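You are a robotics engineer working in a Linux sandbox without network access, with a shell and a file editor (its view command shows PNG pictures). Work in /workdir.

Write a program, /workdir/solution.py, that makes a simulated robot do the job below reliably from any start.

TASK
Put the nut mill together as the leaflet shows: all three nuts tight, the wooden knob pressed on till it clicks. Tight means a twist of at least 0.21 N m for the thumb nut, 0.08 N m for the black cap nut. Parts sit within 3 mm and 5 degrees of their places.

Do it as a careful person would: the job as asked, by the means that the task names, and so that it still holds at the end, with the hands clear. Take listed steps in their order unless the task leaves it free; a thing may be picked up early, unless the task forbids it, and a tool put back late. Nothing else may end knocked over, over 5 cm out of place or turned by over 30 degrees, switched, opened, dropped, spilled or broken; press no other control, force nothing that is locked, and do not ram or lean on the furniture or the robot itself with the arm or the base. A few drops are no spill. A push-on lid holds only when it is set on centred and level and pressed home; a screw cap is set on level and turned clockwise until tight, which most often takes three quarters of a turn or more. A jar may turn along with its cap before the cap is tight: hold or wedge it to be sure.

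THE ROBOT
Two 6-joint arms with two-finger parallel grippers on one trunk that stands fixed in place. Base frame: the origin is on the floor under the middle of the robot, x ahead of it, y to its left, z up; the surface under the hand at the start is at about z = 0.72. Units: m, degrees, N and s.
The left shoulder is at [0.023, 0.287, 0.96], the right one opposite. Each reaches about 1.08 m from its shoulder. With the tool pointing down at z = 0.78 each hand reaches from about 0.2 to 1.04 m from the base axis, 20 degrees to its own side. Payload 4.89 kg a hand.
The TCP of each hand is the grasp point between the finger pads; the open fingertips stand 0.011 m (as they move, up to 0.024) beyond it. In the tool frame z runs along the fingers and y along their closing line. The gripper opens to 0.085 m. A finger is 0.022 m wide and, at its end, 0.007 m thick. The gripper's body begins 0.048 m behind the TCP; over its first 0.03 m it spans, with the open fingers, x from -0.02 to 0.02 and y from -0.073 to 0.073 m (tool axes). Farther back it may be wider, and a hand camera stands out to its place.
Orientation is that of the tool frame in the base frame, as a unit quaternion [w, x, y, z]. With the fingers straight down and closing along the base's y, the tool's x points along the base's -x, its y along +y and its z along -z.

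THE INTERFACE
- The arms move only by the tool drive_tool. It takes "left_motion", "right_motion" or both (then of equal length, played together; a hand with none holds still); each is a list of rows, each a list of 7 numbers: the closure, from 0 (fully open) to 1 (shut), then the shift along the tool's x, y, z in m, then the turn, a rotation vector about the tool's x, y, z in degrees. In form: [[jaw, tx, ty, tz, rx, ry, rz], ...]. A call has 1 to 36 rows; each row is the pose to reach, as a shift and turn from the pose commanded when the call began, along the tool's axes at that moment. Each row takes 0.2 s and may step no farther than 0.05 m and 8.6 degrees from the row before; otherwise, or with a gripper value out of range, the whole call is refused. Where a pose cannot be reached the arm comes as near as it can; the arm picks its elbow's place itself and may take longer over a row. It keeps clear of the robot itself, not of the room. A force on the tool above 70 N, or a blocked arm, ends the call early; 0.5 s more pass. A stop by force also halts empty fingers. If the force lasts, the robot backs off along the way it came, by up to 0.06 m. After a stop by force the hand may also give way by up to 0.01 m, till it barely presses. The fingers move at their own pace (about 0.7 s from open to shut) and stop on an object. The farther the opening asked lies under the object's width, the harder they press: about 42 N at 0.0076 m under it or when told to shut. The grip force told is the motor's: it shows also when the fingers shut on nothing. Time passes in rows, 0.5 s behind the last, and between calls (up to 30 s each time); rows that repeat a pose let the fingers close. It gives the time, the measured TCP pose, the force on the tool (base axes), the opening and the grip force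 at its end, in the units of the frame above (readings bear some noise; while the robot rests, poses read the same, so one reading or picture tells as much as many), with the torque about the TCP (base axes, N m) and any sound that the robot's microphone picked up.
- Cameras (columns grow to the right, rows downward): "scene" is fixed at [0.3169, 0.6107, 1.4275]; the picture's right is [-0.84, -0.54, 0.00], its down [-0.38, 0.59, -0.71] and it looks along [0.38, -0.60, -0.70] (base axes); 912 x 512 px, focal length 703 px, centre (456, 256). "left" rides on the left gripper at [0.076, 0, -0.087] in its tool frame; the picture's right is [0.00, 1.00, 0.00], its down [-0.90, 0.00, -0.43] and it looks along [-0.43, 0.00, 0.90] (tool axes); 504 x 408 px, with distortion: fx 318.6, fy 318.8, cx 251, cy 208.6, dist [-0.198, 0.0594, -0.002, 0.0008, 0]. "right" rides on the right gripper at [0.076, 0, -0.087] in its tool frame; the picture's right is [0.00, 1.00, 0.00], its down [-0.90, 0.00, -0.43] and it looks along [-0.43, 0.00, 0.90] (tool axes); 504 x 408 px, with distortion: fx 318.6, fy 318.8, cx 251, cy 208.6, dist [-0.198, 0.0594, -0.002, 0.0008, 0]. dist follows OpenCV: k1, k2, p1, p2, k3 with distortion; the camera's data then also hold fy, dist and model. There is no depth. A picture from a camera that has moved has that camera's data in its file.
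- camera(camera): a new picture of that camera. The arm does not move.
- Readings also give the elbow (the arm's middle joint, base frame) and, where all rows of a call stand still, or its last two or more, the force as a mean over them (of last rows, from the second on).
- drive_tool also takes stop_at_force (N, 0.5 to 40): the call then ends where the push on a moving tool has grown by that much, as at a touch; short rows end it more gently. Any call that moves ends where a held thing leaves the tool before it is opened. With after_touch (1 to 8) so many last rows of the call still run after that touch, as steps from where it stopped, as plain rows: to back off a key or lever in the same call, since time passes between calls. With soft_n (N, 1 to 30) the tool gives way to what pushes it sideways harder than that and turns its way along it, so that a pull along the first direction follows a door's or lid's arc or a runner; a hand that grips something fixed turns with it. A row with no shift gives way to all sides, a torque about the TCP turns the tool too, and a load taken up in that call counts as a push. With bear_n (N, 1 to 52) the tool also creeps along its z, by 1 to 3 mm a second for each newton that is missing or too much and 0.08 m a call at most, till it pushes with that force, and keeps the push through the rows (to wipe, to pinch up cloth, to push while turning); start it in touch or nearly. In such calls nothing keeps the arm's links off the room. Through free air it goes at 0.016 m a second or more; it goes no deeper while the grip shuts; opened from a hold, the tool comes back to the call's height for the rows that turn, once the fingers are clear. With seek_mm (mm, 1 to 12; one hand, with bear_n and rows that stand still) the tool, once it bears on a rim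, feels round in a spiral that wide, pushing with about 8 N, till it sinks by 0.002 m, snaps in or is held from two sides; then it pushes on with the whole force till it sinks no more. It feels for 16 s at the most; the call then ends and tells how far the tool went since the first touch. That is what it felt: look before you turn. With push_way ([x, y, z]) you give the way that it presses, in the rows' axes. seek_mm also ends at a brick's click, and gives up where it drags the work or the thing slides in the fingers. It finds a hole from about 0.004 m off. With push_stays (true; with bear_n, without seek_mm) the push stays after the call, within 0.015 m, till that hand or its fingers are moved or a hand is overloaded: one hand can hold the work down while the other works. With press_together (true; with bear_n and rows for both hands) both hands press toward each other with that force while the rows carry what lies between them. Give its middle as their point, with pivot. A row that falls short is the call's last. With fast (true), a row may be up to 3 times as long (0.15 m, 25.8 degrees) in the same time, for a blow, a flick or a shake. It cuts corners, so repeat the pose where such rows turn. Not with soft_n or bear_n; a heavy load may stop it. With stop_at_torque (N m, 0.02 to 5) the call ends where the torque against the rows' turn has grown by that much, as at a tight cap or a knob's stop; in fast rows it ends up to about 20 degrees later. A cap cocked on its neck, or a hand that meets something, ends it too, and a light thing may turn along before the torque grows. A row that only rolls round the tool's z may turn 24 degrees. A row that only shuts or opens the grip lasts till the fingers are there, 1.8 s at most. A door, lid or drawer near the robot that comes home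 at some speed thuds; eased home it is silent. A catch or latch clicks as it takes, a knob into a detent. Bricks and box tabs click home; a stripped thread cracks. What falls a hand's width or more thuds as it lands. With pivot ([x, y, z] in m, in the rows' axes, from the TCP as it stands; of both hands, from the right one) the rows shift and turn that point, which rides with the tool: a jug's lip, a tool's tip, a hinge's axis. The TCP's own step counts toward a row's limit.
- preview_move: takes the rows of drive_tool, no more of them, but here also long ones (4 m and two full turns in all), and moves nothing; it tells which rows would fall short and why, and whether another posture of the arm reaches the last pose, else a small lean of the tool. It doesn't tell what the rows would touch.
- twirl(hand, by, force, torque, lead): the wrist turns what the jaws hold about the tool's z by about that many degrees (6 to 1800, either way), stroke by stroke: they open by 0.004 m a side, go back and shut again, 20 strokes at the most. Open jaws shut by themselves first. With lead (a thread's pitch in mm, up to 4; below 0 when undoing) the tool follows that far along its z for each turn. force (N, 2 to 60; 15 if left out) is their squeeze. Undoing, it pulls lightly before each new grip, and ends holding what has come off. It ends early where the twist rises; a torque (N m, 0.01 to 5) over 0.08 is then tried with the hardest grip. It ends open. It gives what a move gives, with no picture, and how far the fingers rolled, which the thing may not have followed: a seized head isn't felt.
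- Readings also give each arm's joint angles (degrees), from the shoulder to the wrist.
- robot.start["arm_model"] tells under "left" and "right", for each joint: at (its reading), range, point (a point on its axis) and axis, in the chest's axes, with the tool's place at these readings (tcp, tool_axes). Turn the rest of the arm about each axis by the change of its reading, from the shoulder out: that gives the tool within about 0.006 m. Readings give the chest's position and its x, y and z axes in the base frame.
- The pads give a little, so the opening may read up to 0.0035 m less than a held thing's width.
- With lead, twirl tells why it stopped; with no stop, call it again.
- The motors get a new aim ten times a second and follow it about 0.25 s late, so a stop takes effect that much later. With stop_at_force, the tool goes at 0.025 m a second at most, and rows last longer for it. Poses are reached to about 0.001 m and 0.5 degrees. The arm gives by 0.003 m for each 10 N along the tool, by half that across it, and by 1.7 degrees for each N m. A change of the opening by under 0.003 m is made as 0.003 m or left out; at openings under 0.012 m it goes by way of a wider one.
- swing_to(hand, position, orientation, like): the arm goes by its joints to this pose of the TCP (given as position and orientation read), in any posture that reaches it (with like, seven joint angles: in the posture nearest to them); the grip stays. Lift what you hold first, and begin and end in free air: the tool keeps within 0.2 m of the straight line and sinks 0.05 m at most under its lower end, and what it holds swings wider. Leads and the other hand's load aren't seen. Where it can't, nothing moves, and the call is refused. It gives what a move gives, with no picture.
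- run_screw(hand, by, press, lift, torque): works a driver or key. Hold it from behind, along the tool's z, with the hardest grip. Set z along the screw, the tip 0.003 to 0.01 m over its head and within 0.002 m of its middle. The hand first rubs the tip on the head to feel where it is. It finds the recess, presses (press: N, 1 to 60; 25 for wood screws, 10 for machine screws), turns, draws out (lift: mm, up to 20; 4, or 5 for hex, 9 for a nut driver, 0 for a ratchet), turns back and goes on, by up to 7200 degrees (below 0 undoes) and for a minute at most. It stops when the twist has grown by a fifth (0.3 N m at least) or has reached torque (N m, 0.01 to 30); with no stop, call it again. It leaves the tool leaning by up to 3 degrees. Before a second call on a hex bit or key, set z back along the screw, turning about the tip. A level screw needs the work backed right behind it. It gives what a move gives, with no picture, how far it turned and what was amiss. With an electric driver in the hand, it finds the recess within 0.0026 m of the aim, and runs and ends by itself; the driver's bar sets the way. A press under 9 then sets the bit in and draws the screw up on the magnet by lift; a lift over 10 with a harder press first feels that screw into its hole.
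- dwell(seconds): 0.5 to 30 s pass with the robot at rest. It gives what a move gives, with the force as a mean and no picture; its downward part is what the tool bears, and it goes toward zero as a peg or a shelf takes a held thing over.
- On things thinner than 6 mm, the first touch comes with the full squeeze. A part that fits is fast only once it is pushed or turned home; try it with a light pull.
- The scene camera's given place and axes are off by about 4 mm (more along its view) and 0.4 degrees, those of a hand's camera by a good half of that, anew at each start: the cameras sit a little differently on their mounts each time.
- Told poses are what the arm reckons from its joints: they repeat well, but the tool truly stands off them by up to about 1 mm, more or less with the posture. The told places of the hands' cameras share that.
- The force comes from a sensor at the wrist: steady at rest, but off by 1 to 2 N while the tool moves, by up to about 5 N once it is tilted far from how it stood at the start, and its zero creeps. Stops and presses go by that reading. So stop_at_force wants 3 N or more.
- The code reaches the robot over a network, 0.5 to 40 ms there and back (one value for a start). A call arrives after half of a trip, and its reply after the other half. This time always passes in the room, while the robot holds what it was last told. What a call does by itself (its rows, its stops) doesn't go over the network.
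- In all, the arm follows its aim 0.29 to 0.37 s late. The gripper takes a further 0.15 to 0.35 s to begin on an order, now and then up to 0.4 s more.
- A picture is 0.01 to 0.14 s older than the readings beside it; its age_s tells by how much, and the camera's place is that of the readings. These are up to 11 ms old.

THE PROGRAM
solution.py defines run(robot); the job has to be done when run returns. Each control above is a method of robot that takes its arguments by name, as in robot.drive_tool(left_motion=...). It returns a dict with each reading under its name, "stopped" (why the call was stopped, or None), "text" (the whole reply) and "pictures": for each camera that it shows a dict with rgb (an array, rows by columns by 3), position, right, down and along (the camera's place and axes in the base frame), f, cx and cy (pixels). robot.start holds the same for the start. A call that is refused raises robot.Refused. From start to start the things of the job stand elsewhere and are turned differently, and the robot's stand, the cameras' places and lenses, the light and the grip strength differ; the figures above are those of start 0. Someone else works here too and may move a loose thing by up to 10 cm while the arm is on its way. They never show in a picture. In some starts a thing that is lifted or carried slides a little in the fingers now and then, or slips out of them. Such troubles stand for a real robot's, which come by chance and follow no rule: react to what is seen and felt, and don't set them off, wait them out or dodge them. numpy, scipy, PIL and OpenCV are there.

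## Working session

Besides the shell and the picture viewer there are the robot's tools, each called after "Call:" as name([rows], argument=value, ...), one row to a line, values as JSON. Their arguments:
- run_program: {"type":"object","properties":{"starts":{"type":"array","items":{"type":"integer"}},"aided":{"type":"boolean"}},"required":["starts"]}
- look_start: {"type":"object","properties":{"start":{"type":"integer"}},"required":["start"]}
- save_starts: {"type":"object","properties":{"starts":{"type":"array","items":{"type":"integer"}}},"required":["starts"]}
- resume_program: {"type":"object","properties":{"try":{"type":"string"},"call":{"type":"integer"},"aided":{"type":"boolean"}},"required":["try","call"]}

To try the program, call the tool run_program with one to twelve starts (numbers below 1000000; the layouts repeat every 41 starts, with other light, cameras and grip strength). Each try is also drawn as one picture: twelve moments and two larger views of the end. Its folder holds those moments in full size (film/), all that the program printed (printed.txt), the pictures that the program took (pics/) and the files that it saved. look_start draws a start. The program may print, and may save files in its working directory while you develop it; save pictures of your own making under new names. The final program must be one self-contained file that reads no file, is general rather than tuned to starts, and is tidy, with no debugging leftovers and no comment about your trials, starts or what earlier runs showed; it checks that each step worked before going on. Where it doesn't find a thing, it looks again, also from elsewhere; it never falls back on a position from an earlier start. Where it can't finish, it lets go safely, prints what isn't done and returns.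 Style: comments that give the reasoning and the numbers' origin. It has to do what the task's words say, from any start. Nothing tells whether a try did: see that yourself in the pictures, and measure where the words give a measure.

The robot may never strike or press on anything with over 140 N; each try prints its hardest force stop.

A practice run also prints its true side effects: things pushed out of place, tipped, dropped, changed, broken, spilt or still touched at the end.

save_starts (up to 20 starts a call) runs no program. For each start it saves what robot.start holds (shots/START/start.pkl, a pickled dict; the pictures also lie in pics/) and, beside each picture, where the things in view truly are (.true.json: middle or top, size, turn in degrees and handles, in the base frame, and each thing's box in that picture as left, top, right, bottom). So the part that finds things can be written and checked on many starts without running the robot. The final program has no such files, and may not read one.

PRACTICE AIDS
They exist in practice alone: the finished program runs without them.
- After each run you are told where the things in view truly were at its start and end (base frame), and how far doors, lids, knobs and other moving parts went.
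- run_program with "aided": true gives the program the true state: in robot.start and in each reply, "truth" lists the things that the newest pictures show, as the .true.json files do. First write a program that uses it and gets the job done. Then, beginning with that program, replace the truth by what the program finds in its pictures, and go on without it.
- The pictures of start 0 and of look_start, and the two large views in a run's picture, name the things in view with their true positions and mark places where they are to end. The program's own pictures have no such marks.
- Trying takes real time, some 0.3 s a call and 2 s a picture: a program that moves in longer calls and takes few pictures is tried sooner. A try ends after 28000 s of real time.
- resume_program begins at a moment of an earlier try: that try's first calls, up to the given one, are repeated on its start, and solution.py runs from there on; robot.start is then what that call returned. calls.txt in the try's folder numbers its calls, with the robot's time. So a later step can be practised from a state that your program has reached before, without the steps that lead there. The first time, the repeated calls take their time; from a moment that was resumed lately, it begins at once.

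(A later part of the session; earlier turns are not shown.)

```bash
cd /workdir && cat src/40_arms.py src/50_room.py src/60_grips.py
```

```text
# ---------------------------------------------------------------- the arms

DOWN = turn(Y, 180)  # fingers straight down, closing along the base's y

# Link lengths as they follow from the joint axes in robot.start["arm_model"]; the left arm mirrors the right.
SHOULDER = np.array([0.06, -0.42, 0.96])
UPPER_ARM, FOREARM, WRIST_ASIDE, WRIST_AHEAD, WRIST_TO_TCP = 0.425, 0.392, 0.134, 0.1, 0.242


def posture(side, poses):
    """For each tool pose: the degrees that the tightest joint has left (below 0: out of reach), and
    points along the forearm and the wrist."""
    mirror = np.array([1, -1 if side == "left" else 1, 1])
    poses = np.reshape(poses, (-1, 4, 4))
    tool_x, tool_z = poses[:, :3, 0] * mirror, poses[:, :3, 2] * mirror
    wrist = poses[:, :3, 3] * mirror - WRIST_TO_TCP * tool_z - SHOULDER
    pan = np.arctan2(wrist[:, 1], wrist[:, 0]) - np.arcsin(WRIST_ASIDE / np.maximum(np.hypot(*wrist.T[:2]), 0.2))
    out = np.c_[np.cos(pan), np.sin(pan), 0 * pan]
    aside = np.cross(Z, out)
    ahead = unit(np.cross(tool_z, aside))
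    knuckle = wrist - WRIST_AHEAD * ahead
    end = knuckle - WRIST_ASIDE * aside
    cosine = (np.sum(end ** 2, 1) - UPPER_ARM ** 2 - FOREARM ** 2) / (2 * UPPER_ARM * FOREARM)
    bend = np.arccos(np.clip(cosine, -1, 1))
    lift = np.arctan2(np.sum(end * out, 1), end[:, 2]) - np.arctan2(FOREARM * np.sin(bend), UPPER_ARM + FOREARM * np.cos(bend))
    pitch = np.degrees(lift + bend - np.arctan2(np.sum(ahead * out, 1), ahead[:, 2])) + 90
    yaw = np.degrees(np.arccos(np.clip(np.sum(tool_z * aside, 1), -1, 1)))
    roll = np.degrees(np.arctan2(np.sum(np.cross(-ahead, tool_x) * tool_z, 1), -np.sum(ahead * tool_x, 1)))
    # The arm is kept from its singular postures: a straight elbow, and a wrist that lines up with it.
    room = np.min([np.degrees(bend) - 8, 150 - np.degrees(bend), 65 - abs(yaw - 90), 168 - abs(roll),
                   125 - abs(wrap(pitch - 100))], axis=0)
    elbow = UPPER_ARM * (np.sin(lift)[:, None] * out + np.cos(lift)[:, None] * Z)
    links = [wrist, knuckle, (knuckle + end) / 2, end] + [end + share * (elbow - end) for share in (0.15, 0.3, 0.45, 0.6)]
    return room, (np.stack(links, 1) + SHOULDER) * mirror


def glide(a, b, long_way=False, step=0.04, degrees=7.5):
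    """Poses from a to b in steps that one row may take: lean and roll change evenly, the TCP goes straight."""
    leans = [swing(-Z, pose[:3, 2]) for pose in (a, b)]
    start, end = (heading(inverse(lean) @ pose @ DOWN) for lean, pose in zip(leans, (a, b)))
    roll = wrap(end - start)
    roll -= 360 * np.sign(roll) * long_way
    leans = np.array([unscrew(lean) for lean in leans])
    turned = abs(roll) + 1.1 * np.degrees(np.linalg.norm(leans[1] - leans[0]))
    count = max(1, int(np.ceil(max(np.linalg.norm(b[:3, 3] - a[:3, 3]) / step, turned / degrees))))
    return [frame(a[:3, 3] + share * (b[:3, 3] - a[:3, 3])) @ screw(leans[0] + share * (leans[1] - leans[0]))
            @ turn(Z, start + share * roll) @ DOWN for share in np.arange(1, count + 1) / count]


class Trouble(Exception):
    """A step did not work out."""


class Arm:
    """One arm with its gripper and camera. `load` is the thing that it holds, at its pose in the tool's frame."""

    def __init__(self, robot, side):
        self.robot, self.side = robot, side
        self.readings = robot.start
        self.aim = self.pose       # the pose last commanded: rows count from it
        self.opening = FULL_GAP    # the opening last asked for
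        self.mount, self.gain = NOMINAL_MOUNT.copy(), np.ones(3)  # the camera's place and colour balance
        self.load = self.grip = None
        self.sounds = ""

    def read(self, name):
        return np.array(self.readings[f"{self.side}_{name}"], float)

    @property
    def pose(self):
        return frame(self.read("position"), Rotation.from_quat(np.roll(self.read("orientation"), -1)).as_matrix())

    @property
    def gap(self):
        return float(self.read("finger_gap"))

    @property
    def force(self):
        return self.read("contact_force")

    def reaches(self, poses):
        return posture(self.side, poses)[0].min() > 0

    def take_reply(self, reply, trust):
        """Moves the estimate of the commanded pose toward the reading, by the share `trust`."""
        self.readings = reply
        self.sounds += str(reply.get("heard", ""))
        self.aim = self.aim @ screw(trust * unscrew(inverse(self.aim) @ self.pose))
        return reply["stopped"]

    def drive(self, poses, **options):
        """Runs through poses, one a row. Gives the reason if the move was stopped."""
        poses, stopped = list(poses), None
        while poses and not stopped:
            rows = []
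            # A rotation vector is unambiguous only up to half a turn.
            while poses and len(rows) < 36 and (not rows or apart(self.aim, poses[0])[1] < 170):
                last = poses.pop(0)
                step = unscrew(inverse(self.aim) @ last)
                rows.append([1 - self.opening / FULL_GAP, *step[:3], *np.degrees(step[3:])])
            try:
                reply = self.robot.drive_tool(**{f"{self.side}_motion": np.round(rows, 6).tolist()}, **options)
            except self.robot.Refused as reason:
                raise Trouble(f"a move was refused: {reason}") from reason
            self.aim = last
            stopped = reply["stopped"] or next((key for key in reply if "out of reach" in key), None)
            # A move that stops or feels its own way leaves the command where the tool is. In free air
            # the reading mends what error is left from that; in touch it would only add the arm's give.
            felt = stopped or "bear_n" in options or "soft_n" in options
            self.take_reply(reply, 1.0 if felt else 0.0 if options else 0.5)
        return stopped

    def move(self, pose, step=0.04, **options):
        return self.drive(glide(self.aim, pose, step=step), **options)

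    def set_jaws(self, opening):
        self.opening = float(np.clip(opening, 0, FULL_GAP))
        self.drive([self.aim])

    def press(self, way, force, rows, **options):
        """Pushes along a direction of the base frame with this force."""
        self.drive([self.aim] * rows, bear_n=force, push_way=(way @ self.aim[:3, :3]).round(4).tolist(), **options)

    def twist(self, point):
        """The torque on the tool about the vertical through a point."""
        return (self.read("moment") + np.cross(self.pose[:3, 3] - point, self.force))[2]

    def look(self):
        return View(self.robot.camera(camera=self.side)["pictures"][self.side], self.pose, self.mount, self.gain, self.gap)


# ---------------------------------------------------------------- keeping clear of things

@functools.cache
def hand_balls(gap_mm):
    """The gripper with its camera as balls (x, y, z, radius) in the tool's frame; the pads are bare points."""
    finger = finger_shape(gap_mm)
    rims = finger.edges[finger.sharp(finger.edges), :3]
    from_tip = fingertip(gap_mm * MM) - finger.skin[:, 2], fingertip(gap_mm * MM) - rims[:, 2]
    pads = np.vstack([rims[from_tip[1] < 30 * MM], thinned(finger.skin[from_tip[0] < 30 * MM], 7 * MM)])
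    links = thinned(finger.skin[from_tip[0] >= 30 * MM], 12 * MM)
    side = np.vstack([np.c_[pads, np.zeros(len(pads))], np.c_[links, np.full(len(links), 3 * MM)]])
    body = [(0, 0, z, 45) for z in range(-130, -300, -25)] + [(81, 0, -99, 31), (53, 0, -112, 24), (-43, 0, -102, 28)]
    return np.vstack([side, side * (1, -1, 1, 1), np.array(body) * MM])


def placed(poses, balls):
    """Balls at one pose, or at each of many."""
    centres = balls[:, :3] @ np.swapaxes(poses[..., :3, :3], -1, -2) + poses[..., None, :3, 3]
    return np.concatenate([centres, np.broadcast_to(balls[:, 3:], centres.shape[:-1] + (1,))], -1)


def skin_balls(thing):
    return np.c_[apply(thing.pose, thing.shape.sparse_skin), np.zeros(len(thing.shape.sparse_skin))]


def arm_balls(side, poses, gap, load=None, stride=1):
    """What the hand holds, the hand, the wrist and the forearm as balls in the base frame."""
    own = hand_balls(round(gap / MM))[::stride]
    links = posture(side, poses)[1].reshape(np.shape(poses)[:-2] + (-1, 3))
    return np.concatenate([placed(poses, np.vstack([skin_balls(load), own]) if load else own),
                           np.concatenate([links, np.full(links.shape[:-1] + (1,), 0.062)], -1)], -2)


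def clearance(balls, things, enough=0.02, table=TABLE_Z):
    """The least distance of each set of balls from the table and the things; more than `enough` isn't told apart."""
    flat = balls.reshape(-1, 4)
    gaps = np.minimum(enough, flat[:, 2] - flat[:, 3] - table)
    for thing in things:
        low, high = thing.shape.bounds
        corners = apply(thing.pose, list(itertools.product(*zip(low, high))))
        near = np.flatnonzero(flat[:, 2] - flat[:, 3] < corners[:, 2].max() + enough)
        for k in (0, 1):
            reach = flat[near, 3] + enough
            near = near[(flat[near, k] + reach > corners[:, k].min()) & (flat[near, k] - reach < corners[:, k].max())]
        if len(near):
            gaps[near] = np.minimum(gaps[near], thing.distance(flat[near, :3]) - flat[near, 3])
    return gaps.reshape(balls.shape[:-1]).min(-1)


def gap_between(balls, others):
    """Roughly how far two arms' balls stay apart; the many small ones are thinned out."""
    ours, theirs = (np.concatenate([b[..., :-18:12, :], b[..., -18:, :]], -2).reshape(-1, 4) for b in (balls, others))
    return np.min(cdist(ours[:, :3], theirs[:, :3]) - ours[:, 3:] - theirs[:, 3])


TRAVEL_HEIGHT = TABLE_Z + 0.075  # over any loose part, even one that someone has moved


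def route(side, start, goal, gap, load, things, other):
    """The rows of the lowest way (up, across, down) that is in reach and clear of everything, or None.

    other: the balls of the other arm."""
    home = SHOULDER * (1, -1 if side == "left" else 1, 1)
    ends = np.array([start, goal])
    tight = clearance(arm_balls(side, ends, gap, load), things)
    if tight[1] < 0:
        return None

    def raised(pose, height, inward):
        pull = unit((home - pose[:3, 3]) * (1, 1, 0)) * inward
        return shift(pull[0], pull[1], max(0, height - pose[2, 3])) @ pose

    def clear(rows):
        # 15 mm cover the corners that the lagging arm cuts; near its ends the way may be as tight as they are.
        poses = np.array(rows + [a @ screw(unscrew(inverse(a) @ b) / 2) for a, b in zip([start] + rows, rows)])
        away = np.array([np.linalg.norm(poses[:, :2, 3] - end[:2, 3], axis=1) + MM * turned_from(poses, end) for end in ends])
        room = np.minimum(15 * MM, np.min(tight[:, None] - 1.5 * MM + 0.5 * away, axis=0))
        balls = arm_balls(side, poses, gap, load)
        return (np.all(clearance(balls, things) >= room) and gap_between(balls, other) > 10 * MM
                and np.all(balls[away.min(0) > 0.04, :, 2] > TRAVEL_HEIGHT))

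    for inward, height in itertools.product((0, 0.04, 0.1), np.arange(min(start[2, 3], goal[2, 3]), 1.12, 0.025)):
        corners = [raised(start, height, inward), raised(goal, height, inward)]
        for long_way in (False, True):
            up, across, down = glide(start, corners[0]), glide(*corners, long_way), glide(corners[1], goal)
            if posture(side, up + across + down)[0].min() > 0:
                if clear(up + across + down):
                    # A corner is held for one more row, so that the arm catches up before it turns off.
                    return up + up[-1:] * (len(up) > 1) + across + across[-1:] * (len(down) > 1) + down
                break
    return None


def turned_from(poses, pose):
    """The angles (degrees) between many orientations and one."""
    return np.degrees(np.arccos(np.clip((np.einsum("...ij,ij->...", poses[..., :3, :3], pose[:3, :3]) - 1) / 2, -1, 1)))


def between(a, b, step):
    """Poses from a to b, at most `step` apart."""
    change = unscrew(inverse(a) @ b)
    count = max(1, int(np.ceil(max(np.linalg.norm(change[:3]) / step, np.degrees(np.linalg.norm(change[3:])) / 5))))
    return [a @ screw(change * share) for share in np.arange(1, count + 1) / count]


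def leaning(tools):
    """How far (degrees) tool poses lean from pointing straight down."""
    return np.degrees(np.arccos(np.clip(-tools[..., 2, 2], -1, 1)))


def camera_axes(azimuth, slant, roll):
    """The axes of a camera that stands off the vertical by `slant`, toward `azimuth`, and looks back at the origin."""
    return turn(Z, azimuth) @ turn(Y, slant) @ turn(Z, roll - azimuth) @ frame(axes=np.array([Y, X, -Z]).T)


VIEW_AXES = np.array([camera_axes(azimuth, slant, roll) for slant in (0, 14, 27, 40)
                      for azimuth in range(0, 360, 30 if slant else 360) for roll in range(0, 360, 20)])


def viewpoints(arm, target, distance):
    """All tool poses in reach from which the camera looks at the target, with the camera's pose for each."""
    cameras = VIEW_AXES.copy()
    cameras[:, :3, 3] = target - distance * cameras[:, :3, 2]
    tools = cameras @ inverse(arm.mount)
    usable = (posture(arm.side, tools)[0] > 8) & (leaning(tools) < 55)
    return tools[usable], cameras[usable]


# ---------------------------------------------------------------- choosing a grip

# Two opposite faces that the pads can press on. `at` has its y along the closing line; `patch` is the
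# rectangle (x0, x1, z0, z1) that they may touch and `aims` the spots (x, z) in it to aim for, in mm.
Pinch = collections.namedtuple("Pinch", "at width patch aims cost")


def across(width, bottom, top, spin=0):
    """A pinch across a round part, where the pads touch it along a line."""
    return Pinch(turn(Z, spin), width, (0, 0, bottom, top), [(0, (bottom + top) / 2)], 0)


def end_to_end(height, radius):
    return Pinch(shift(z=height / 2 * MM) @ turn(X, 90), height, (-radius, radius, -radius, radius), [(0, 0), (0, radius / 2)], 1.5)


LOOSE = 5  # a grip of this cost carries a part, but doesn't hold it against a push

PINCHES = {
    DRAWER: [Pinch(shift(y=-58.2 * MM), 8, (-50, 50, 10, 45), [(x, 38) for x in (-28, 0, 28)], 0)]
    + [Pinch(turn(Z, spin) @ shift(y=43 * MM), 4, (-50, 50, 10, 40), [(x, 33) for x in (-36, 0, 36)], 1) for spin in (90, -90)],
    RING: [across(58, 12, 22.3, spin) for spin in range(0, 180, 18)],
    HOPPER: [Pinch(shift(y=48.5 * MM), 4.4, (-10, 10, 42, 52), [(0, 47)], 0)],
    SHAFT: [Pinch(np.eye(4), 12, (0, 0, 42, 116), [(0, z) for z in range(60, 111, 10)], 0)],
    BRIDGE: [Pinch(np.eye(4), 32, (-68, 68, 0, 8), [(x, 4) for x in (-36, -18, 0, 18, 36)], 0)],
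    NUT: [across(29.6, 4.2, 15), end_to_end(15, 7)],
    BUSH: [across(27.4, 7.4, 17.4), end_to_end(17.4, 7)],
    COLLAR: [across(24, 0, 12), end_to_end(12, 9)],
    CRANK: [Pinch(np.eye(4), 28 - max(0, x - 11) * 8 / 85, (0, 85, 0, 12), [(x, 6)], 0) for x in (12, 24, 36, 48, 60)]
    + [Pinch(shift(85 * MM) @ turn(Z, spin), 7.8, (0, 0, 12, 27), [(0, 21)], LOOSE) for spin in range(0, 180, 30)],
    CAP: [across(29.5, 0, 13), end_to_end(21, 7)],
    KNOB: [across(28.2, 21, 31), end_to_end(36.1, 7)],
}
# Where the long parts balance: the farther from there they are held, the more they twist in the grip.
BALANCE = {SHAFT: (0, 0, 50), CRANK: (40, 0, 6)}

# The tool's pose in the part's frame, the gap when it holds, and the opening to come and go with.
Grip = collections.namedtuple("Grip", "cost pose width opening")


@functools.cache
def grips(shape):
    """All ways to hold a shape, the firmest first."""
    found, itself = [], [Thing(shape, np.eye(4))]
    balance = np.array(BALANCE[shape]) * MM if shape in BALANCE else shape.middle
    for pinch in PINCHES[shape]:
        x0, x1, z0, z1 = pinch.patch
        patch = np.array([(x, 0, z) for x in np.arange(x0, x1 + 0.1) for z in np.arange(z0, z1 + 0.1)]) * MM
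        width, tip = pinch.width * MM, fingertip(pinch.width * MM)
        if shape.folds == 0 and x0 == x1:
            ways = [(lean, 0) for lean in range(-165, 181, 15)]
        else:
            ways = itertools.product(range(-60, 61, 15) if pinch.at[2, 2] else (0,), (0, 180))
        tools, costs = [], []
        for (lean, flip), (x, z), aside, deep in itertools.product(ways, pinch.aims, (-6, 0, 6), (1, 3, 4.5, 6, 9, 12)):
            tool = (shift(x * MM, 0, z * MM) @ turn(Y, lean) @ turn(Z, flip) @ DOWN @ shift(-aside * MM, 0, deep * MM - tip))
            touch = apply(inverse(tool), patch)
            touch = touch[(abs(touch[:, 0]) < 10.5 * MM) & (touch[:, 2] < tip - 0.4 * MM)]
            spread = np.linalg.norm(np.ptp(touch, axis=0)) / MM if len(touch) else 0
            if spread >= 5:
                centre = touch.mean(0)
                lever = np.linalg.norm(apply(pinch.at @ tool, centre) - balance)
                # Firm: a long contact, well up the pad and in its middle, near the point of balance.
                costs.append(pinch.cost + max(0, 11 - spread) / 4 + max(0, 6 - (tip - centre[2]) / MM) / 5
                             + (centre[0] / (10 * MM)) ** 2 + lever / 0.06 + min(abs(lean), 90) / 120)
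                tools.append(pinch.at @ tool)
        tools = np.array(tools)
        # Nothing else of the part may be in the fingers' way as they come and as they close.
        shut = clearance(placed(tools, hand_balls(round(pinch.width + 1.5))), itself, 3 * MM, -np.inf) > 0
        for spare, cost in ((12, 0), (6, 0.7)):
            opening = max(14, round(pinch.width + spare))
            free = [clearance(placed(tools @ shift(z=-back), hand_balls(opening)), itself, 3 * MM, -np.inf) > 1.5 * MM
                    for back in (0, 0.015)]
            found += [Grip(costs[k] + cost, tools[k], width, opening * MM) for k in np.flatnonzero(shut & free[0] & free[1])]
    return sorted(found, key=lambda grip: grip.cost)


def alike(shape, pose):
    """All poses (of a round shape: every 15 degrees) in which the shape fills the same space."""
    if shape.folds == 0 and abs(pose[2, 2]) < 0.999:  # start with its y level, as fingers close best
        pose = pose @ turn(Z, np.degrees(np.arctan2(pose[2, 1], pose[2, 0])))
    poses = [pose @ turn(Z, spin) for spin in np.arange(0, 360, 360 / (shape.folds or 24))]
    if shape is COLLAR:
        poses += [pose @ about(shape.middle, turn(Y, 180)) for pose in poses]
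    return np.array(poses)


def strain(side, tools, gaps, things):
    """For each tool pose: how awkward it is (lean, joints near their ends, little room), or infinity."""
    shape, tools = tools.shape[:-2], tools.reshape(-1, 4, 4)
    room, lean = posture(side, tools)[0], leaning(tools)
    cost = np.where((room > 4) & (lean < 63), 0.5 * (lean / 45) ** 2 + np.maximum(0, 16 - room) / 16, np.inf)
    free = np.full(len(tools), 5 * MM)
    # A few of the hand's balls rule out most poses; only the rest are tried with all of them.
    for stride, gap in [(9, gaps[0])] + [(1, gap) for gap in gaps]:
        live = np.flatnonzero(np.isfinite(cost) & (free > TOUCHING))
        for some in np.array_split(live, 1 + len(live) // (200 * stride)) if len(live) else ():
            free[some] = np.minimum(free[some], clearance(arm_balls(side, tools[some], gap, stride=stride), things, 5 * MM))
    return np.where(free > TOUCHING, cost + (5 * MM - free) / (6 * MM), np.inf).reshape(shape)


TOUCHING = 1.2 * MM  # the tool stands off its told pose by about 1 mm
STANDOFF = shift(z=-0.06)  # from so far back along the fingers the camera sees the part beyond them


class Station:
    """A place where a part is taken or left, and what is in the way there.

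    ways: for each way in which the part may stand there, the poses that lead to it; the last is the place itself."""

    def __init__(self, ways, things):
        self.ways, self.things, self.known = ways, things, {}

    def strains(self, arm, choice):
        """For each grip and each way: the strain on this arm."""
        def gaps(grip):
            return grip.opening, grip.width

        new = sorted((grip for grip in choice if (arm, id(grip)) not in self.known), key=gaps)
        for both, group in itertools.groupby(new, gaps):
            group = list(group)
            tools = self.ways @ np.array([grip.pose for grip in group])[:, None, None]
            costs = strain(arm.side, tools, both, self.things).max(2)
            costs[posture(arm.side, tools[:, :, -1] @ STANDOFF)[0].reshape(costs.shape) < 2] = np.inf
            self.known.update({(arm, id(grip)): cost for grip, cost in zip(group, costs)})
        return [self.known[arm, id(grip)] for grip in choice]


def station_at(shape, pose, things):
    return Station(alike(shape, pose)[:, None], things)


# `start` is the pose in which the part is taken, `way` the poses that lead to its goal.
Plan = collections.namedtuple("Plan", "cost arm grip start way")


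def plans(arms, choice, source, goal):
    """Ways to bring a part from one station to another with one of these grips, about in the order of their cost."""
    queue, count = [], itertools.count()
    for first in range(0, len(choice), 40):
        for arm in arms:
            batch = choice[first:first + 40]
            for station in sorted((source, goal), key=lambda station: -len(station.known)):
                batch = [grip for grip, cost in zip(batch, station.strains(arm, batch)) if np.isfinite(cost.min())]
            for grip, take, leave in zip(batch, source.strains(arm, batch), goal.strains(arm, batch)):
                for k in np.argsort(take)[:3]:
                    tool = source.ways[k, -1] @ grip.pose
                    roll = turned_from(goal.ways[:, -1] @ grip.pose, tool) + turned_from(arm.aim, tool)
                    total = grip.cost + take[k] + leave + roll / 900
                    if np.isfinite(total.min()):
                        plan = Plan(total.min(), arm, grip, source.ways[k, -1], goal.ways[np.argmin(total)])
                        heapq.heappush(queue, (plan.cost, next(count), plan))
        while queue and (first + 40 >= len(choice) or queue[0][0] < choice[first + 40].cost + 1.2):
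            yield heapq.heappop(queue)[2]
```

```bash
cd /workdir && cat src/70_bench.py src/80_handling.py
```

```text
# ---------------------------------------------------------------- the bench: moving about and looking

PARKED = {"right": frame((0.42, -0.45, 1.0)) @ DOWN, "left": frame((0.42, 0.45, 1.0)) @ DOWN}

# The leaflet and other people's things stand round the work. The hands keep out of that space as a whole.
CLUTTER = Shape("clutter", [box(0, 600, -900, 900, 0, 80)], 60)
LEAFLET = Shape("leaflet", [box(0, 600, -900, 900, 0, 350)], 60)

# Each board lies on one side of the mill. Big parts are looked for first: they hide the small ones.
KITS = {"right": (RIGHT_BOARD, -0.28, (BRIDGE, CRANK, BUSH, COLLAR, NUT, NUT, CAP, KNOB)),
        "left": (LEFT_BOARD, 0.28, (HOPPER, DRAWER, RING, SHAFT))}
SOCKET = shift(-16 * MM, -66.3 * MM, BOARD_TOP)  # where the shaft can stand on its board

# Six views (azimuth, slant, roll, distance) that see a board from all sides and with the camera rolled all
# ways: only then can the camera's place on the tool be told from the board's place on the table.
OVERVIEW = ((90, 14, 0, 0.36), (180, 27, -40, 0.36), (-90, 27, -100, 0.33), (0, 14, -40, 0.33),
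            (-90, 14, 60, 0.35), (150, 27, 120, 0.33))


def like(axes):
    """Rates cameras by how far they are turned from these axes."""
    return lambda cameras: turned_from(cameras, axes)


def aslant(direction, angle):
    """Rates cameras by how far they are from looking at this angle to a direction."""
    return lambda cameras: abs(np.degrees(np.arccos(np.clip(cameras[:, :3, 2] @ direction, -1, 1))) - angle)


class Bench:
    """Both arms, and what is known of the things on the table."""

    def __init__(self, robot):
        self.arms = [Arm(robot, "right"), Arm(robot, "left")]
        self.things, self.mill, self.leaflet = [], None, []
        self.mounted = []  # the parts that sit in the mill
        self.held = None   # the part that is in a hand
        self.busy = None   # the arm that has to stay where it is

    def part(self, shape, index=0):
        return [thing for thing in self.things if thing.shape is shape][index]

    def besides(self, *these):
        return [thing for thing in self.things if thing not in these and thing is not self.held]

    def loose(self, *but):
        return [thing for thing in self.besides(*but, *self.mounted) if thing.shape not in FIXTURES]

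    def obstacles(self, *but):
        fences = list(self.leaflet)
        if len(self.things) > 2:
            spread = np.vstack([skin_balls(thing) for thing in self.things])
            x, y = self.mill.middle[:2]
            far, left, right = spread[:, 0].max(), max(spread[:, 1].max(), y + 0.44), min(spread[:, 1].min(), y - 0.44)
            fences += [Thing(CLUTTER, shift(*at, TABLE_Z) @ turn(Z, facing))
                       for at, facing in (((far + 0.05, y), 0), ((x, left + 0.07), 90), ((x, right - 0.07), -90))]
        return self.besides(*but) + fences

    # Only one arm is over the table at a time, unless the other is `busy` there.

    def other(self, arm):
        return self.arms[arm is self.arms[0]]

    def way(self, arm, start, goal, gap, load, things):
        other = self.other(arm)
        there = other.aim if other is self.busy or goal is PARKED[arm.side] else PARKED[other.side]
        return route(arm.side, start, goal, gap, load, things, arm_balls(other.side, there, other.gap))

    def try_to_go(self, arm, pose, opening=None):
        """Moves through free air if there is a way. Empty jaws narrow as it sets out and widen when it is there."""
        gap = arm.gap if opening is None else min(arm.gap, opening)
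        rows = self.way(arm, arm.aim, pose, gap, arm.load, self.obstacles())
        if rows:
            if pose is not PARKED[arm.side] and self.other(arm) is not self.busy:
                self.park(self.other(arm))
            arm.opening = arm.opening if opening is None else min(arm.opening, opening)
            stopped = arm.drive(rows)
            if stopped:
                raise Trouble(f"the {arm.side} hand didn't get through: {stopped}")
            if opening is not None and abs(arm.gap - opening) > 2 * MM:
                arm.set_jaws(opening)
        return bool(rows)

    def go(self, arm, pose, opening=None):
        if not self.try_to_go(arm, pose, opening):
            raise Trouble(f"the {arm.side} hand has no clear way")

    def park(self, arm):
        if apart(arm.aim, PARKED[arm.side])[0] > 5 * MM:
            self.go(arm, PARKED[arm.side])

    def nearer_arm(self, point):
        return self.arms[int(point[1] > self.mill.middle[1] + 0.07)]

    def look_at(self, arm, target, distance, rate):
        """A picture of the target from the best rated viewpoint that the arm can get to."""
        tools, cameras = viewpoints(arm, target, distance)
        hidden = ~in_sight(cameras[:, :3, 3], target, [self.mill] if self.mill else [])
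        things = self.obstacles()
        order = np.argsort(rate(cameras) + 0.1 * turned_from(tools, arm.aim) + 60 * hidden)[:400]
        roomy = (k for k in order if clearance(arm_balls(arm.side, tools[k], FULL_GAP), things) > 15 * MM)
        for k in itertools.islice(roomy, 15):
            if self.try_to_go(arm, tools[k], FULL_GAP):
                return arm.look()
        raise Trouble("there is no place to look from")

    def overview(self, arm, x, y):
        mirror = 1 if arm.side == "right" else -1
        return [self.look_at(arm, np.array([x, y, TABLE_Z + 0.01]), distance, like(camera_axes(mirror * azimuth, slant, mirror * roll)))
                for azimuth, slant, roll, distance in OVERVIEW]

    # The mill.

    def move_mill(self, pose):
        change = pose @ inverse(self.mill.pose)
        for thing in [self.mill] + self.mounted:
            thing.pose = change @ thing.pose

    def mill_views(self, arm):
        """Pictures of the mill's front and back, as nearly as the arm can."""
        sides = [apply(frame(axes=self.mill.pose[:3, :3]), unit((0, y, -1.2))) for y in (1, -1)]
        return [self.look_at(arm, self.mill.middle, 0.3, aslant(ray, 0)) for ray in sides]

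    def find_mill(self):
        """Searches the stretch of table that both arms can reach. Gives the right hand's close pictures of the mill."""
        for side, x, y in ((0, 0.76, -0.08), (1, 0.76, 0.05), (0, 0.7, -0.25), (0, 0.85, -0.05)):
            view = self.look_at(self.arms[side], np.array([x, y, TABLE_Z + 0.04]), 0.42, like(camera_axes(180, 14, 0)))
            found = Search([view], (x - 0.23, y - 0.23), (x + 0.23, y + 0.23), []).find(MILL)
            if found.score > DOUBTFUL:
                break
        else:
            raise Trouble("the mill body is not to be seen")
        if self.mill:
            self.move_mill(found.pose @ turn(Z, 180 * (apart(found.pose, self.mill.pose)[1] > 90)))
        else:
            self.mill, self.leaflet = found, [Thing(LEAFLET, shift(found.middle[0] + 0.28, found.middle[1], TABLE_Z))]
            self.things.append(found)
        views = self.mill_views(self.arms[0])
        self.move_mill(fit(MILL, self.mill.pose, views, (5, 5, 5, 0.01, 0.01, 3), self.mounted)[0])
        return views

    def refit_mill(self, view, *screens):
        """Corrects the mill's place as this hand sees it; pushes shift the mill a little."""
        pose, score = fit(MILL, self.mill.pose, [view], (2, 2, 0.3, 0.01, 0.01, 1), self.mounted + list(screens))
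        if score < 0.15:
            raise Trouble("the mill body isn't where it was")
        self.move_mill(pose)

    def check_mill(self):
        try:
            self.refit_mill(self.look_at(self.arms[0], self.mill.middle, 0.33, aslant(-Z, 27)))
        except Trouble:
            self.find_mill()

    # The parts.

    def survey(self):
        """Finds the mill, the boards and the parts, and learns where each camera sits and how it shows colours."""
        self.things, self.mill, self.leaflet = [], None, []
        for arm in self.arms:
            close = self.mill_views(arm) if self.mill else self.find_mill()
            self.survey_side(arm, close)

    def survey_side(self, arm, close):
        shape, aside, parts = KITS[arm.side]
        centre = self.mill.middle[:2] + (-0.01, aside)
        views = self.overview(arm, *centre)
        board = Search(views, centre - 0.12, centre + 0.12, [self.mill]).find(shape)
        if board.score < 0.1:
            raise Trouble(f"the {shape.name} is not to be seen")
        calibrate(arm.mount, [board, self.mill], views + close)
        face(board, views, [self.mill])
        balance(arm.gain, board, views + close)
        if arm is self.arms[0]:
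            face_mill(self.mill, views + close)
        self.things.append(board)
        search = Search(views, board.middle[:2] - (0.2, 0.22), board.middle[:2] + (0.2, 0.22), [self.mill, board])
        for part in parts:
            self.things.append(search.find(part, [board.pose @ SOCKET] if part is SHAFT else []))
            search.known.append(self.things[-1])

    def look_closely(self, part):
        """Fits the part to two close pictures, 45 degrees apart. Tells whether it is there."""
        shape, middle, known = part.shape, part.middle, self.besides(part)
        arm, distance = self.nearer_arm(middle), 0.16 + 1.2 * shape.radius
        first = self.look_at(arm, middle, distance, aslant(-Z, 27))
        views = [first, self.look_at(arm, middle, distance, aslant(first.pose[:3, 2], 45))]
        found = settle(shape, [part.pose], views, known)
        if shape.radius < 0.025:  # from afar, a small part looks much the same any way up
            turned = settle(shape, frame(middle) @ stances(shape) @ frame(-shape.middle), views, known)
            found = max(found, turned, key=lambda thing: thing.score)
        if found.score < SURE:
            nearby = Search(views, middle[:2] - 0.06, middle[:2] + 0.06, known).find(shape, places=2)
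            found = max(found, nearby, key=lambda thing: thing.score)
        part.pose, part.score = found.pose, found.score
        return found.score > DOUBTFUL

    def locate(self, part):
        """Finds a part anew: where it was last seen, then round there, then on both sides of the mill."""
        if part.score > 0.1 and self.look_closely(part):
            return
        for x, y in [part.middle[:2]] + [self.mill.middle[:2] + (0, aside) for aside in (-0.28, 0.28, 0)]:
            views = self.overview(self.nearer_arm((x, y)), x, y)
            found = Search(views, (x - 0.21, y - 0.21), (x + 0.21, y + 0.21), self.besides(part)).find(part.shape)
            if found.score > 0.1:
                part.pose = found.pose
                if self.look_closely(part):
                    return
        part.score = 0.0
        raise Trouble(f"the {part.shape.name} is not to be seen")


# ---------------------------------------------------------------- taking parts and putting them down

def workable(bench, part, plan):
    """Whether the arm has a clear way for every leg of the plan."""
    arm, grip, things = plan.arm, plan.grip, bench.obstacles(part)
    take, leave = plan.start @ grip.pose, plan.way @ grip.pose
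    straight = between(take, take @ STANDOFF, 0.01) + between(leave[-1], leave[-1] @ STANDOFF, 0.01)
    straight += [pose for a, b in zip(leave, leave[1:]) for pose in between(a, b, 0.01)]
    above = leave[0] if len(leave) > 1 else shift(z=0.025) @ leave[0]
    return (arm.reaches(straight) and clearance(arm_balls(arm.side, np.array(straight), grip.opening), things).min() > MM
            and bench.way(arm, take, above, grip.width, Thing(part.shape, inverse(grip.pose)), things)
            and bench.way(arm, arm.aim, take @ STANDOFF, grip.opening, None, things + [part]))


def first_workable(bench, part, choice, source, goal):
    return next((plan for plan in itertools.islice(plans(bench.arms, choice, source, goal), 30)
                 if workable(bench, part, plan)), None)


def holds(arm, width):
    """Whether the jaws have shut on something this wide; the pads give by up to 3.5 mm."""
    return max(MM, width - 4 * MM) < arm.gap < width + 3 * MM


def close_in(arm, tool):
    """Moves the open jaws round something, and stops if a finger lands on anything."""
    arm.move(tool, step=5 * MM, stop_at_force=8)
    if apart(arm.pose, tool)[0] > 3 * MM:
        raise Trouble("a finger met something")


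def refit_load(arm, view, slack):
    """Corrects the held part's pose from the hand's own picture.

    One picture can't tell a shift along the tool's x from one along its z, so `slack` says which is likely.
    Only if that fits badly has the part slid or swung between the pads."""
    shape, expected = arm.load.shape, view.tool @ arm.load.pose
    pads = view.tool @ shift(z=fingertip(arm.gap) - 5 * MM)
    wobble = 2 if shape.radius > 0.045 else 0.05  # a small part is too short to show a slight tilt
    pose, score = fit(shape, expected, [view], (*slack, wobble, wobble, wobble), at=pads)
    swung = [pads @ shift(z=deeper) @ turn(Y, angle) @ inverse(pads) @ expected
             for deeper in (0, 5 * MM) for angle in range(-40, 41, 5)]
    slid, better = fit(shape, nudged(shape, swung, [view])[0], [view], (2, 1, 2, 1, 8, 1), at=pads)
    if max(score, better) > 0.15:
        arm.load.pose = inverse(view.tool) @ (slid if better > 1.3 * score + 0.03 else pose)


def pick(bench, part, plan):
    arm, grip = plan.arm, plan.grip
    bench.go(arm, plan.start @ grip.pose @ STANDOFF, grip.opening)
    # A last look, since someone may have moved the part. Until it is in the hand it counts as lost.
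    others, view = bench.besides(part), arm.look()
    part.pose, score = fit(part.shape, plan.start, [view], (1, 1, 0.05, 0.05, 0.05, 0.05), others)
    part.score = 0.0
    if score < 0.15 or colour_match(part, [view], others) < 0.15:
        raise Trouble(f"the {part.shape.name} isn't where it was")
    close_in(arm, part.pose @ grip.pose)
    arm.set_jaws(0)
    if not holds(arm, grip.width):
        raise Trouble(f"the jaws missed the {part.shape.name}")
    bench.held, part.score = part, score
    arm.load, arm.grip = Thing(part.shape, inverse(arm.pose) @ part.pose), grip
    refit_load(arm, arm.look(), (1.5, 1, 0.03))


def carry(bench, arm, pose):
    """Brings the held part to this pose."""
    bench.go(arm, pose @ inverse(arm.load.pose))
    if not holds(arm, arm.grip.width):
        raise Trouble(f"the {arm.load.shape.name} slipped out")


def back_off(arm):
    """Draws the fingers straight back, as far as the arm can."""
    arm.drive(itertools.takewhile(arm.reaches, between(arm.aim, arm.aim @ STANDOFF, 0.015)))


def let_go(bench, arm):
    bench.held.pose = arm.pose @ arm.load.pose
    arm.set_jaws(arm.grip.opening)
    bench.held = arm.load = None
    back_off(arm)


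def put_down(bench, arm, pose):
    carry(bench, arm, shift(z=0.025) @ pose)
    arm.move(shift(z=-3 * MM) @ pose @ inverse(arm.load.pose), step=3 * MM, stop_at_force=5)
    let_go(bench, arm)


def recover(bench):
    """After trouble: puts a held part back where it was taken, and frees both hands."""
    for arm in sorted(bench.arms, key=lambda arm: arm is bench.busy):
        if arm.load and holds(arm, arm.grip.width):
            with contextlib.suppress(Trouble):
                put_down(bench, arm, bench.held.pose)
        if arm.load:
            # It has fallen, or has no way back and is set down on whatever is below.
            if holds(arm, arm.grip.width):
                arm.move(shift(z=TABLE_Z - arm.aim[2, 3]) @ arm.aim, step=5 * MM, stop_at_force=5)
            part = bench.held
            let_go(bench, arm)
            part.pose[2, 3], part.score = TABLE_Z, 0.0
        elif apart(arm.aim, PARKED[arm.side])[0] > 5 * MM:
            if arm.opening < arm.gap - MM:
                arm.set_jaws(arm.gap + 8 * MM)
            back_off(arm)
        if bench.busy:
            bench.park(arm)
    bench.busy = None


# ---------------------------------------------------------------- making room, and changing the grip

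# How far its axis leans when a round part lies on its side, from its taper.
LYING = {SHAFT: 96, KNOB: 85, BUSH: 90, COLLAR: 90, NUT: 90, CAP: 90}


def resting_places(bench, part, keep_out):
    """Poses in which the part can rest on a board with room round it: upright ones first, then by their room."""
    shape, skin = part.shape, skin_balls(Thing(part.shape, np.eye(4)))
    upright = [turn(Z, yaw) for yaw in range(0, 360 // (shape.folds or 360), 30) if shape is not SHAFT]
    lying = [turn(Z, toward) @ turn(Y, LYING[shape]) for toward in range(0, 360, 30) if shape in LYING]
    grid = np.array([shift(x * MM, y * MM, BOARD_TOP) for x in range(-120, 121, 20) for y in range(-80, 81, 20)])
    others, found = bench.besides(part) + keep_out, []
    for board, stance in itertools.product(bench.besides(bench.mill, *bench.loose(), *bench.mounted), upright + lying):
        stance = frame(-np.r_[apply(stance, shape.middle)[:2], np.min(shape.skin @ stance[2, :3])]) @ stance
        feet = placed(grid @ stance, skin[apply(stance, skin[:, :3])[:, 2] < 4 * MM])
        poses = board.pose @ grid[np.all(abs(feet[..., :2]) < (0.14, 0.095), (1, 2))] @ stance
        # Lifted a little, it is clear of the board unless one of the board's pegs is in its way.
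        poses = poses[clearance(placed(shift(z=6 * MM) @ poses, skin), [board], 6 * MM) > 5 * MM]
        room = clearance(placed(poses, skin[::3]), [thing for thing in others if thing is not board], 0.05, -np.inf)
        merit = room - 0.08 * np.hypot(poses[:, 0, 3] - 0.5, poses[:, 1, 3])  # near the robot, both arms can lean any way
        found += [(abs(stance[2, 2]) < 0.5, -merit[k], poses[k]) for k in np.argsort(-merit) if room[k] > 0.012][:1]
    return [pose for *_, pose in sorted(found, key=lambda place: place[:2])]


def firm_grips(shape):
    return [grip for grip in grips(shape) if grip.cost < LOOSE]


def set_aside(bench, part, source, goal=None, keep_out=()):
    """Moves a part to a free place: if possible, one from where it can be taken to the goal. Tells whether it did."""
    choice, options = grips(part.shape), []
    for pose in resting_places(bench, part, list(keep_out)):
        place = station_at(part.shape, pose, source.things)
        there = next(plans(bench.arms, choice, source, place), None)
        if there:
            onward = next(plans(bench.arms, firm_grips(part.shape), place, goal), None) if goal else there
            options.append((there.cost + (onward.cost if onward else 100), place))
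        if sum(cost < 100 for cost, _ in options) >= 4:
            break
    for _, place in sorted(options, key=lambda option: option[0]):
        plan = first_workable(bench, part, choice, source, place)
        if plan:
            pick(bench, part, plan)
            put_down(bench, plan.arm, plan.way[-1])
            return True
    return False


def clear_away(bench, part, keep_out):
    bench.locate(part)
    if not set_aside(bench, part, station_at(part.shape, part.pose, bench.obstacles(part)), keep_out=keep_out):
        raise Trouble(f"the {part.shape.name} is in the way and can't be moved")


def take(bench, part, ways, keep_out=()):
    """Takes a part with a grip that can bring it along one of the ways. Gives the plan.

    If no grip suits both ends, the part is first set down some other way; if there is no room for the
    fingers, its nearest neighbour is moved."""
    for _ in range(4):
        things = bench.obstacles(part)
        source, goal = station_at(part.shape, part.pose, things), Station(ways, things)
        plan = first_workable(bench, part, firm_grips(part.shape), source, goal)
        if plan:
            pick(bench, part, plan)
            return plan
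        if not set_aside(bench, part, source, goal, keep_out):
            if not bench.loose(part):
                break
            nearest = min(bench.loose(part), key=lambda thing: thing.distance(skin_balls(part)[:, :3]).min())
            clear_away(bench, nearest, keep_out)
        bench.locate(part)
    raise Trouble(f"no grip suits the {part.shape.name}")


# ---------------------------------------------------------------- putting parts in

SHAFT_SEAT, SHAFT_TOP = 61, 201  # mm above the mill's underside


def shaft_lean(bench, view, held):
    """How far the shaft's top stands off the mill's axis: its foot has play in the cup."""
    shaft, upright = bench.part(SHAFT), bench.mill.pose @ shift(z=SHAFT_SEAT * MM)
    screens = [bench.mill, held] + [part for part in bench.mounted if part is not shaft]
    pose, score = fit(SHAFT, upright, [view], (0.01, 0.01, 0.01, 1, 1, 0.01), screens, (5, 3, 1.5, 0.9, 0.6), upright)
    shaft.pose = pose if score > 0.15 else upright
    return (shaft.axis - upright[:3, 2]) * (SHAFT_TOP - SHAFT_SEAT) * MM


def slide(arm, poses, slack):
    """Moves the held part through the poses by feel. Tells whether it got within `slack` of the last one;
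    if not, it is back at the first."""
    way, to_tool = unit(poses[-1][:3, 3] - poses[-2][:3, 3]), inverse(arm.load.pose)
    rows = np.array(poses + [frame(2 * MM * way) @ poses[-1]]) @ to_tool  # 2 mm more, to be sure of the seat

    def short():
        return (rows[-2, :3, 3] - arm.pose[:3, 3]) @ way

    def nearest():
        return np.argmin(np.linalg.norm(rows[:, :3, 3] - arm.pose[:3, 3], axis=1))

    arm.drive(glide(arm.aim, rows[0], step=4 * MM) + list(rows[1:]), stop_at_force=8)
    for _ in range(3):
        before = short()
        if before < slack or not holds(arm, arm.grip.width):
            break
        arm.press(way, 8, 3, seek_mm=3)
        if short() > before - 1.5 * MM:
            break
        # It has sunk into something: the rest of the way lies as far aside as the feeling led.
        aside = arm.pose[:3, 3] - rows[nearest(), :3, 3]
        rows = frame(aside - way * (aside @ way)) @ rows
        arm.drive(rows[min(nearest() + 1, len(rows) - 1):], stop_at_force=8)
    if not holds(arm, arm.grip.width):
        raise Trouble(f"the {arm.load.shape.name} slipped out")
    if short() < slack:
        return True
    arm.drive(rows[nearest()::-2])
    return False


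def insert(bench, arm, host, way, slack):
    """Brings the held part along a way that is given in the host's frame."""
    # A part with a key or two holes is tried a little turned, by 1 mm at its ends, if it doesn't go in.
    for skew in np.array([0, 1, -1]) * np.degrees(MM / arm.load.shape.radius):
        carry(bench, arm, host.pose @ way[0])
        view = arm.look()
        refit_load(arm, view, (0.3, 0.5, 1.5))
        held = Thing(arm.load.shape, view.tool @ arm.load.pose)
        if host is bench.mill:
            bench.refit_mill(view, held)
        else:
            refit_crank(bench, view, held)
        corners = host.pose @ way @ turn(Z, skew)
        poses = [pose for a, b in zip(corners, corners[1:]) for pose in between(a, b, 3 * MM)]
        if held.shape is BUSH:
            # It is threaded on where the shaft's top is, and pulls the shaft upright over the next 28 mm.
            lean, top = shaft_lean(bench, view, held), bench.mill.pose[2, 3] + SHAFT_TOP * MM
            poses = [frame(lean * np.clip((pose[2, 3] - top + 0.028) / 0.02, 0, 1)) @ pose for pose in poses]
        if slide(arm, poses, slack):
            return
    raise Trouble(f"the {arm.load.shape.name} doesn't go in")


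def refit_crank(bench, view, *screens):
    """Corrects the crank's pose: it turns with the shaft, and sags until the cap nut is tight."""
    crank = bench.part(CRANK)
    screens = [part for part in bench.mounted if part not in (crank, bench.part(SHAFT))] + list(screens)
    crank.pose, score = fit(CRANK, crank.pose, [view], (0.5, 0.5, 0.05, 0.3, 0.3, 5), screens, at=crank.pose)
    if score < 0.15:
        raise Trouble("the crank isn't where it was")


def height_above(bench, part, seat, view):
    """How far (m) the picture shows the part above its seat, or None if it doesn't show it there."""
    pose, score = fit(part.shape, seat, [view], (0.3, 0.3, 5, 3, 3, 1), bench.besides(part), at=seat)
    return pose[2, 3] - seat[2, 3] if score > 0.15 else None


def mount(bench, part, seat, mouth, slack=4.5, x=0, host=None):
    """Lowers a part onto its seat in the host (the mill, unless given), and checks that it sits there.

    seat, mouth: how high (mm) its underside is when it sits and when it first meets something.
    slack: from within so many mm it drops into place by itself, so the fingers needn't fit in all the way."""
    host = host or bench.mill
    if part in bench.mounted:
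        return
    bench.locate(part)
    off = apply(inverse(host.pose), part.pose[:3, 3]) / MM - (x, 0, seat)
    if np.linalg.norm(off[:2]) > 3 or abs(off[2]) > 2.5:
        # 24 mm above the mouth, the camera still sees under the part.
        way = np.array([shift(x * MM, 0, z * MM) for z in (mouth + 24, mouth + 6, seat)])
        spins = 4 if part.shape is CRANK else part.shape.folds or 24
        ends = np.array([way[0], shift(z=(slack - 1) * MM) @ way[-1]])
        plan = take(bench, part, np.array([host.pose @ ends @ turn(Z, 360 * k / spins) for k in range(spins)]))
        way = way @ frame(axes=(inverse(host.pose) @ plan.way[-1])[:3, :3])
        insert(bench, plan.arm, host, way, slack * MM)
        let_go(bench, plan.arm)
        height = height_above(bench, part, host.pose @ way[-1], plan.arm.look())
        if height is None or height > slack * MM:
            raise Trouble(f"the {part.shape.name} doesn't sit right")
        part.pose = host.pose @ way[-1]
    bench.mounted.append(part)
```

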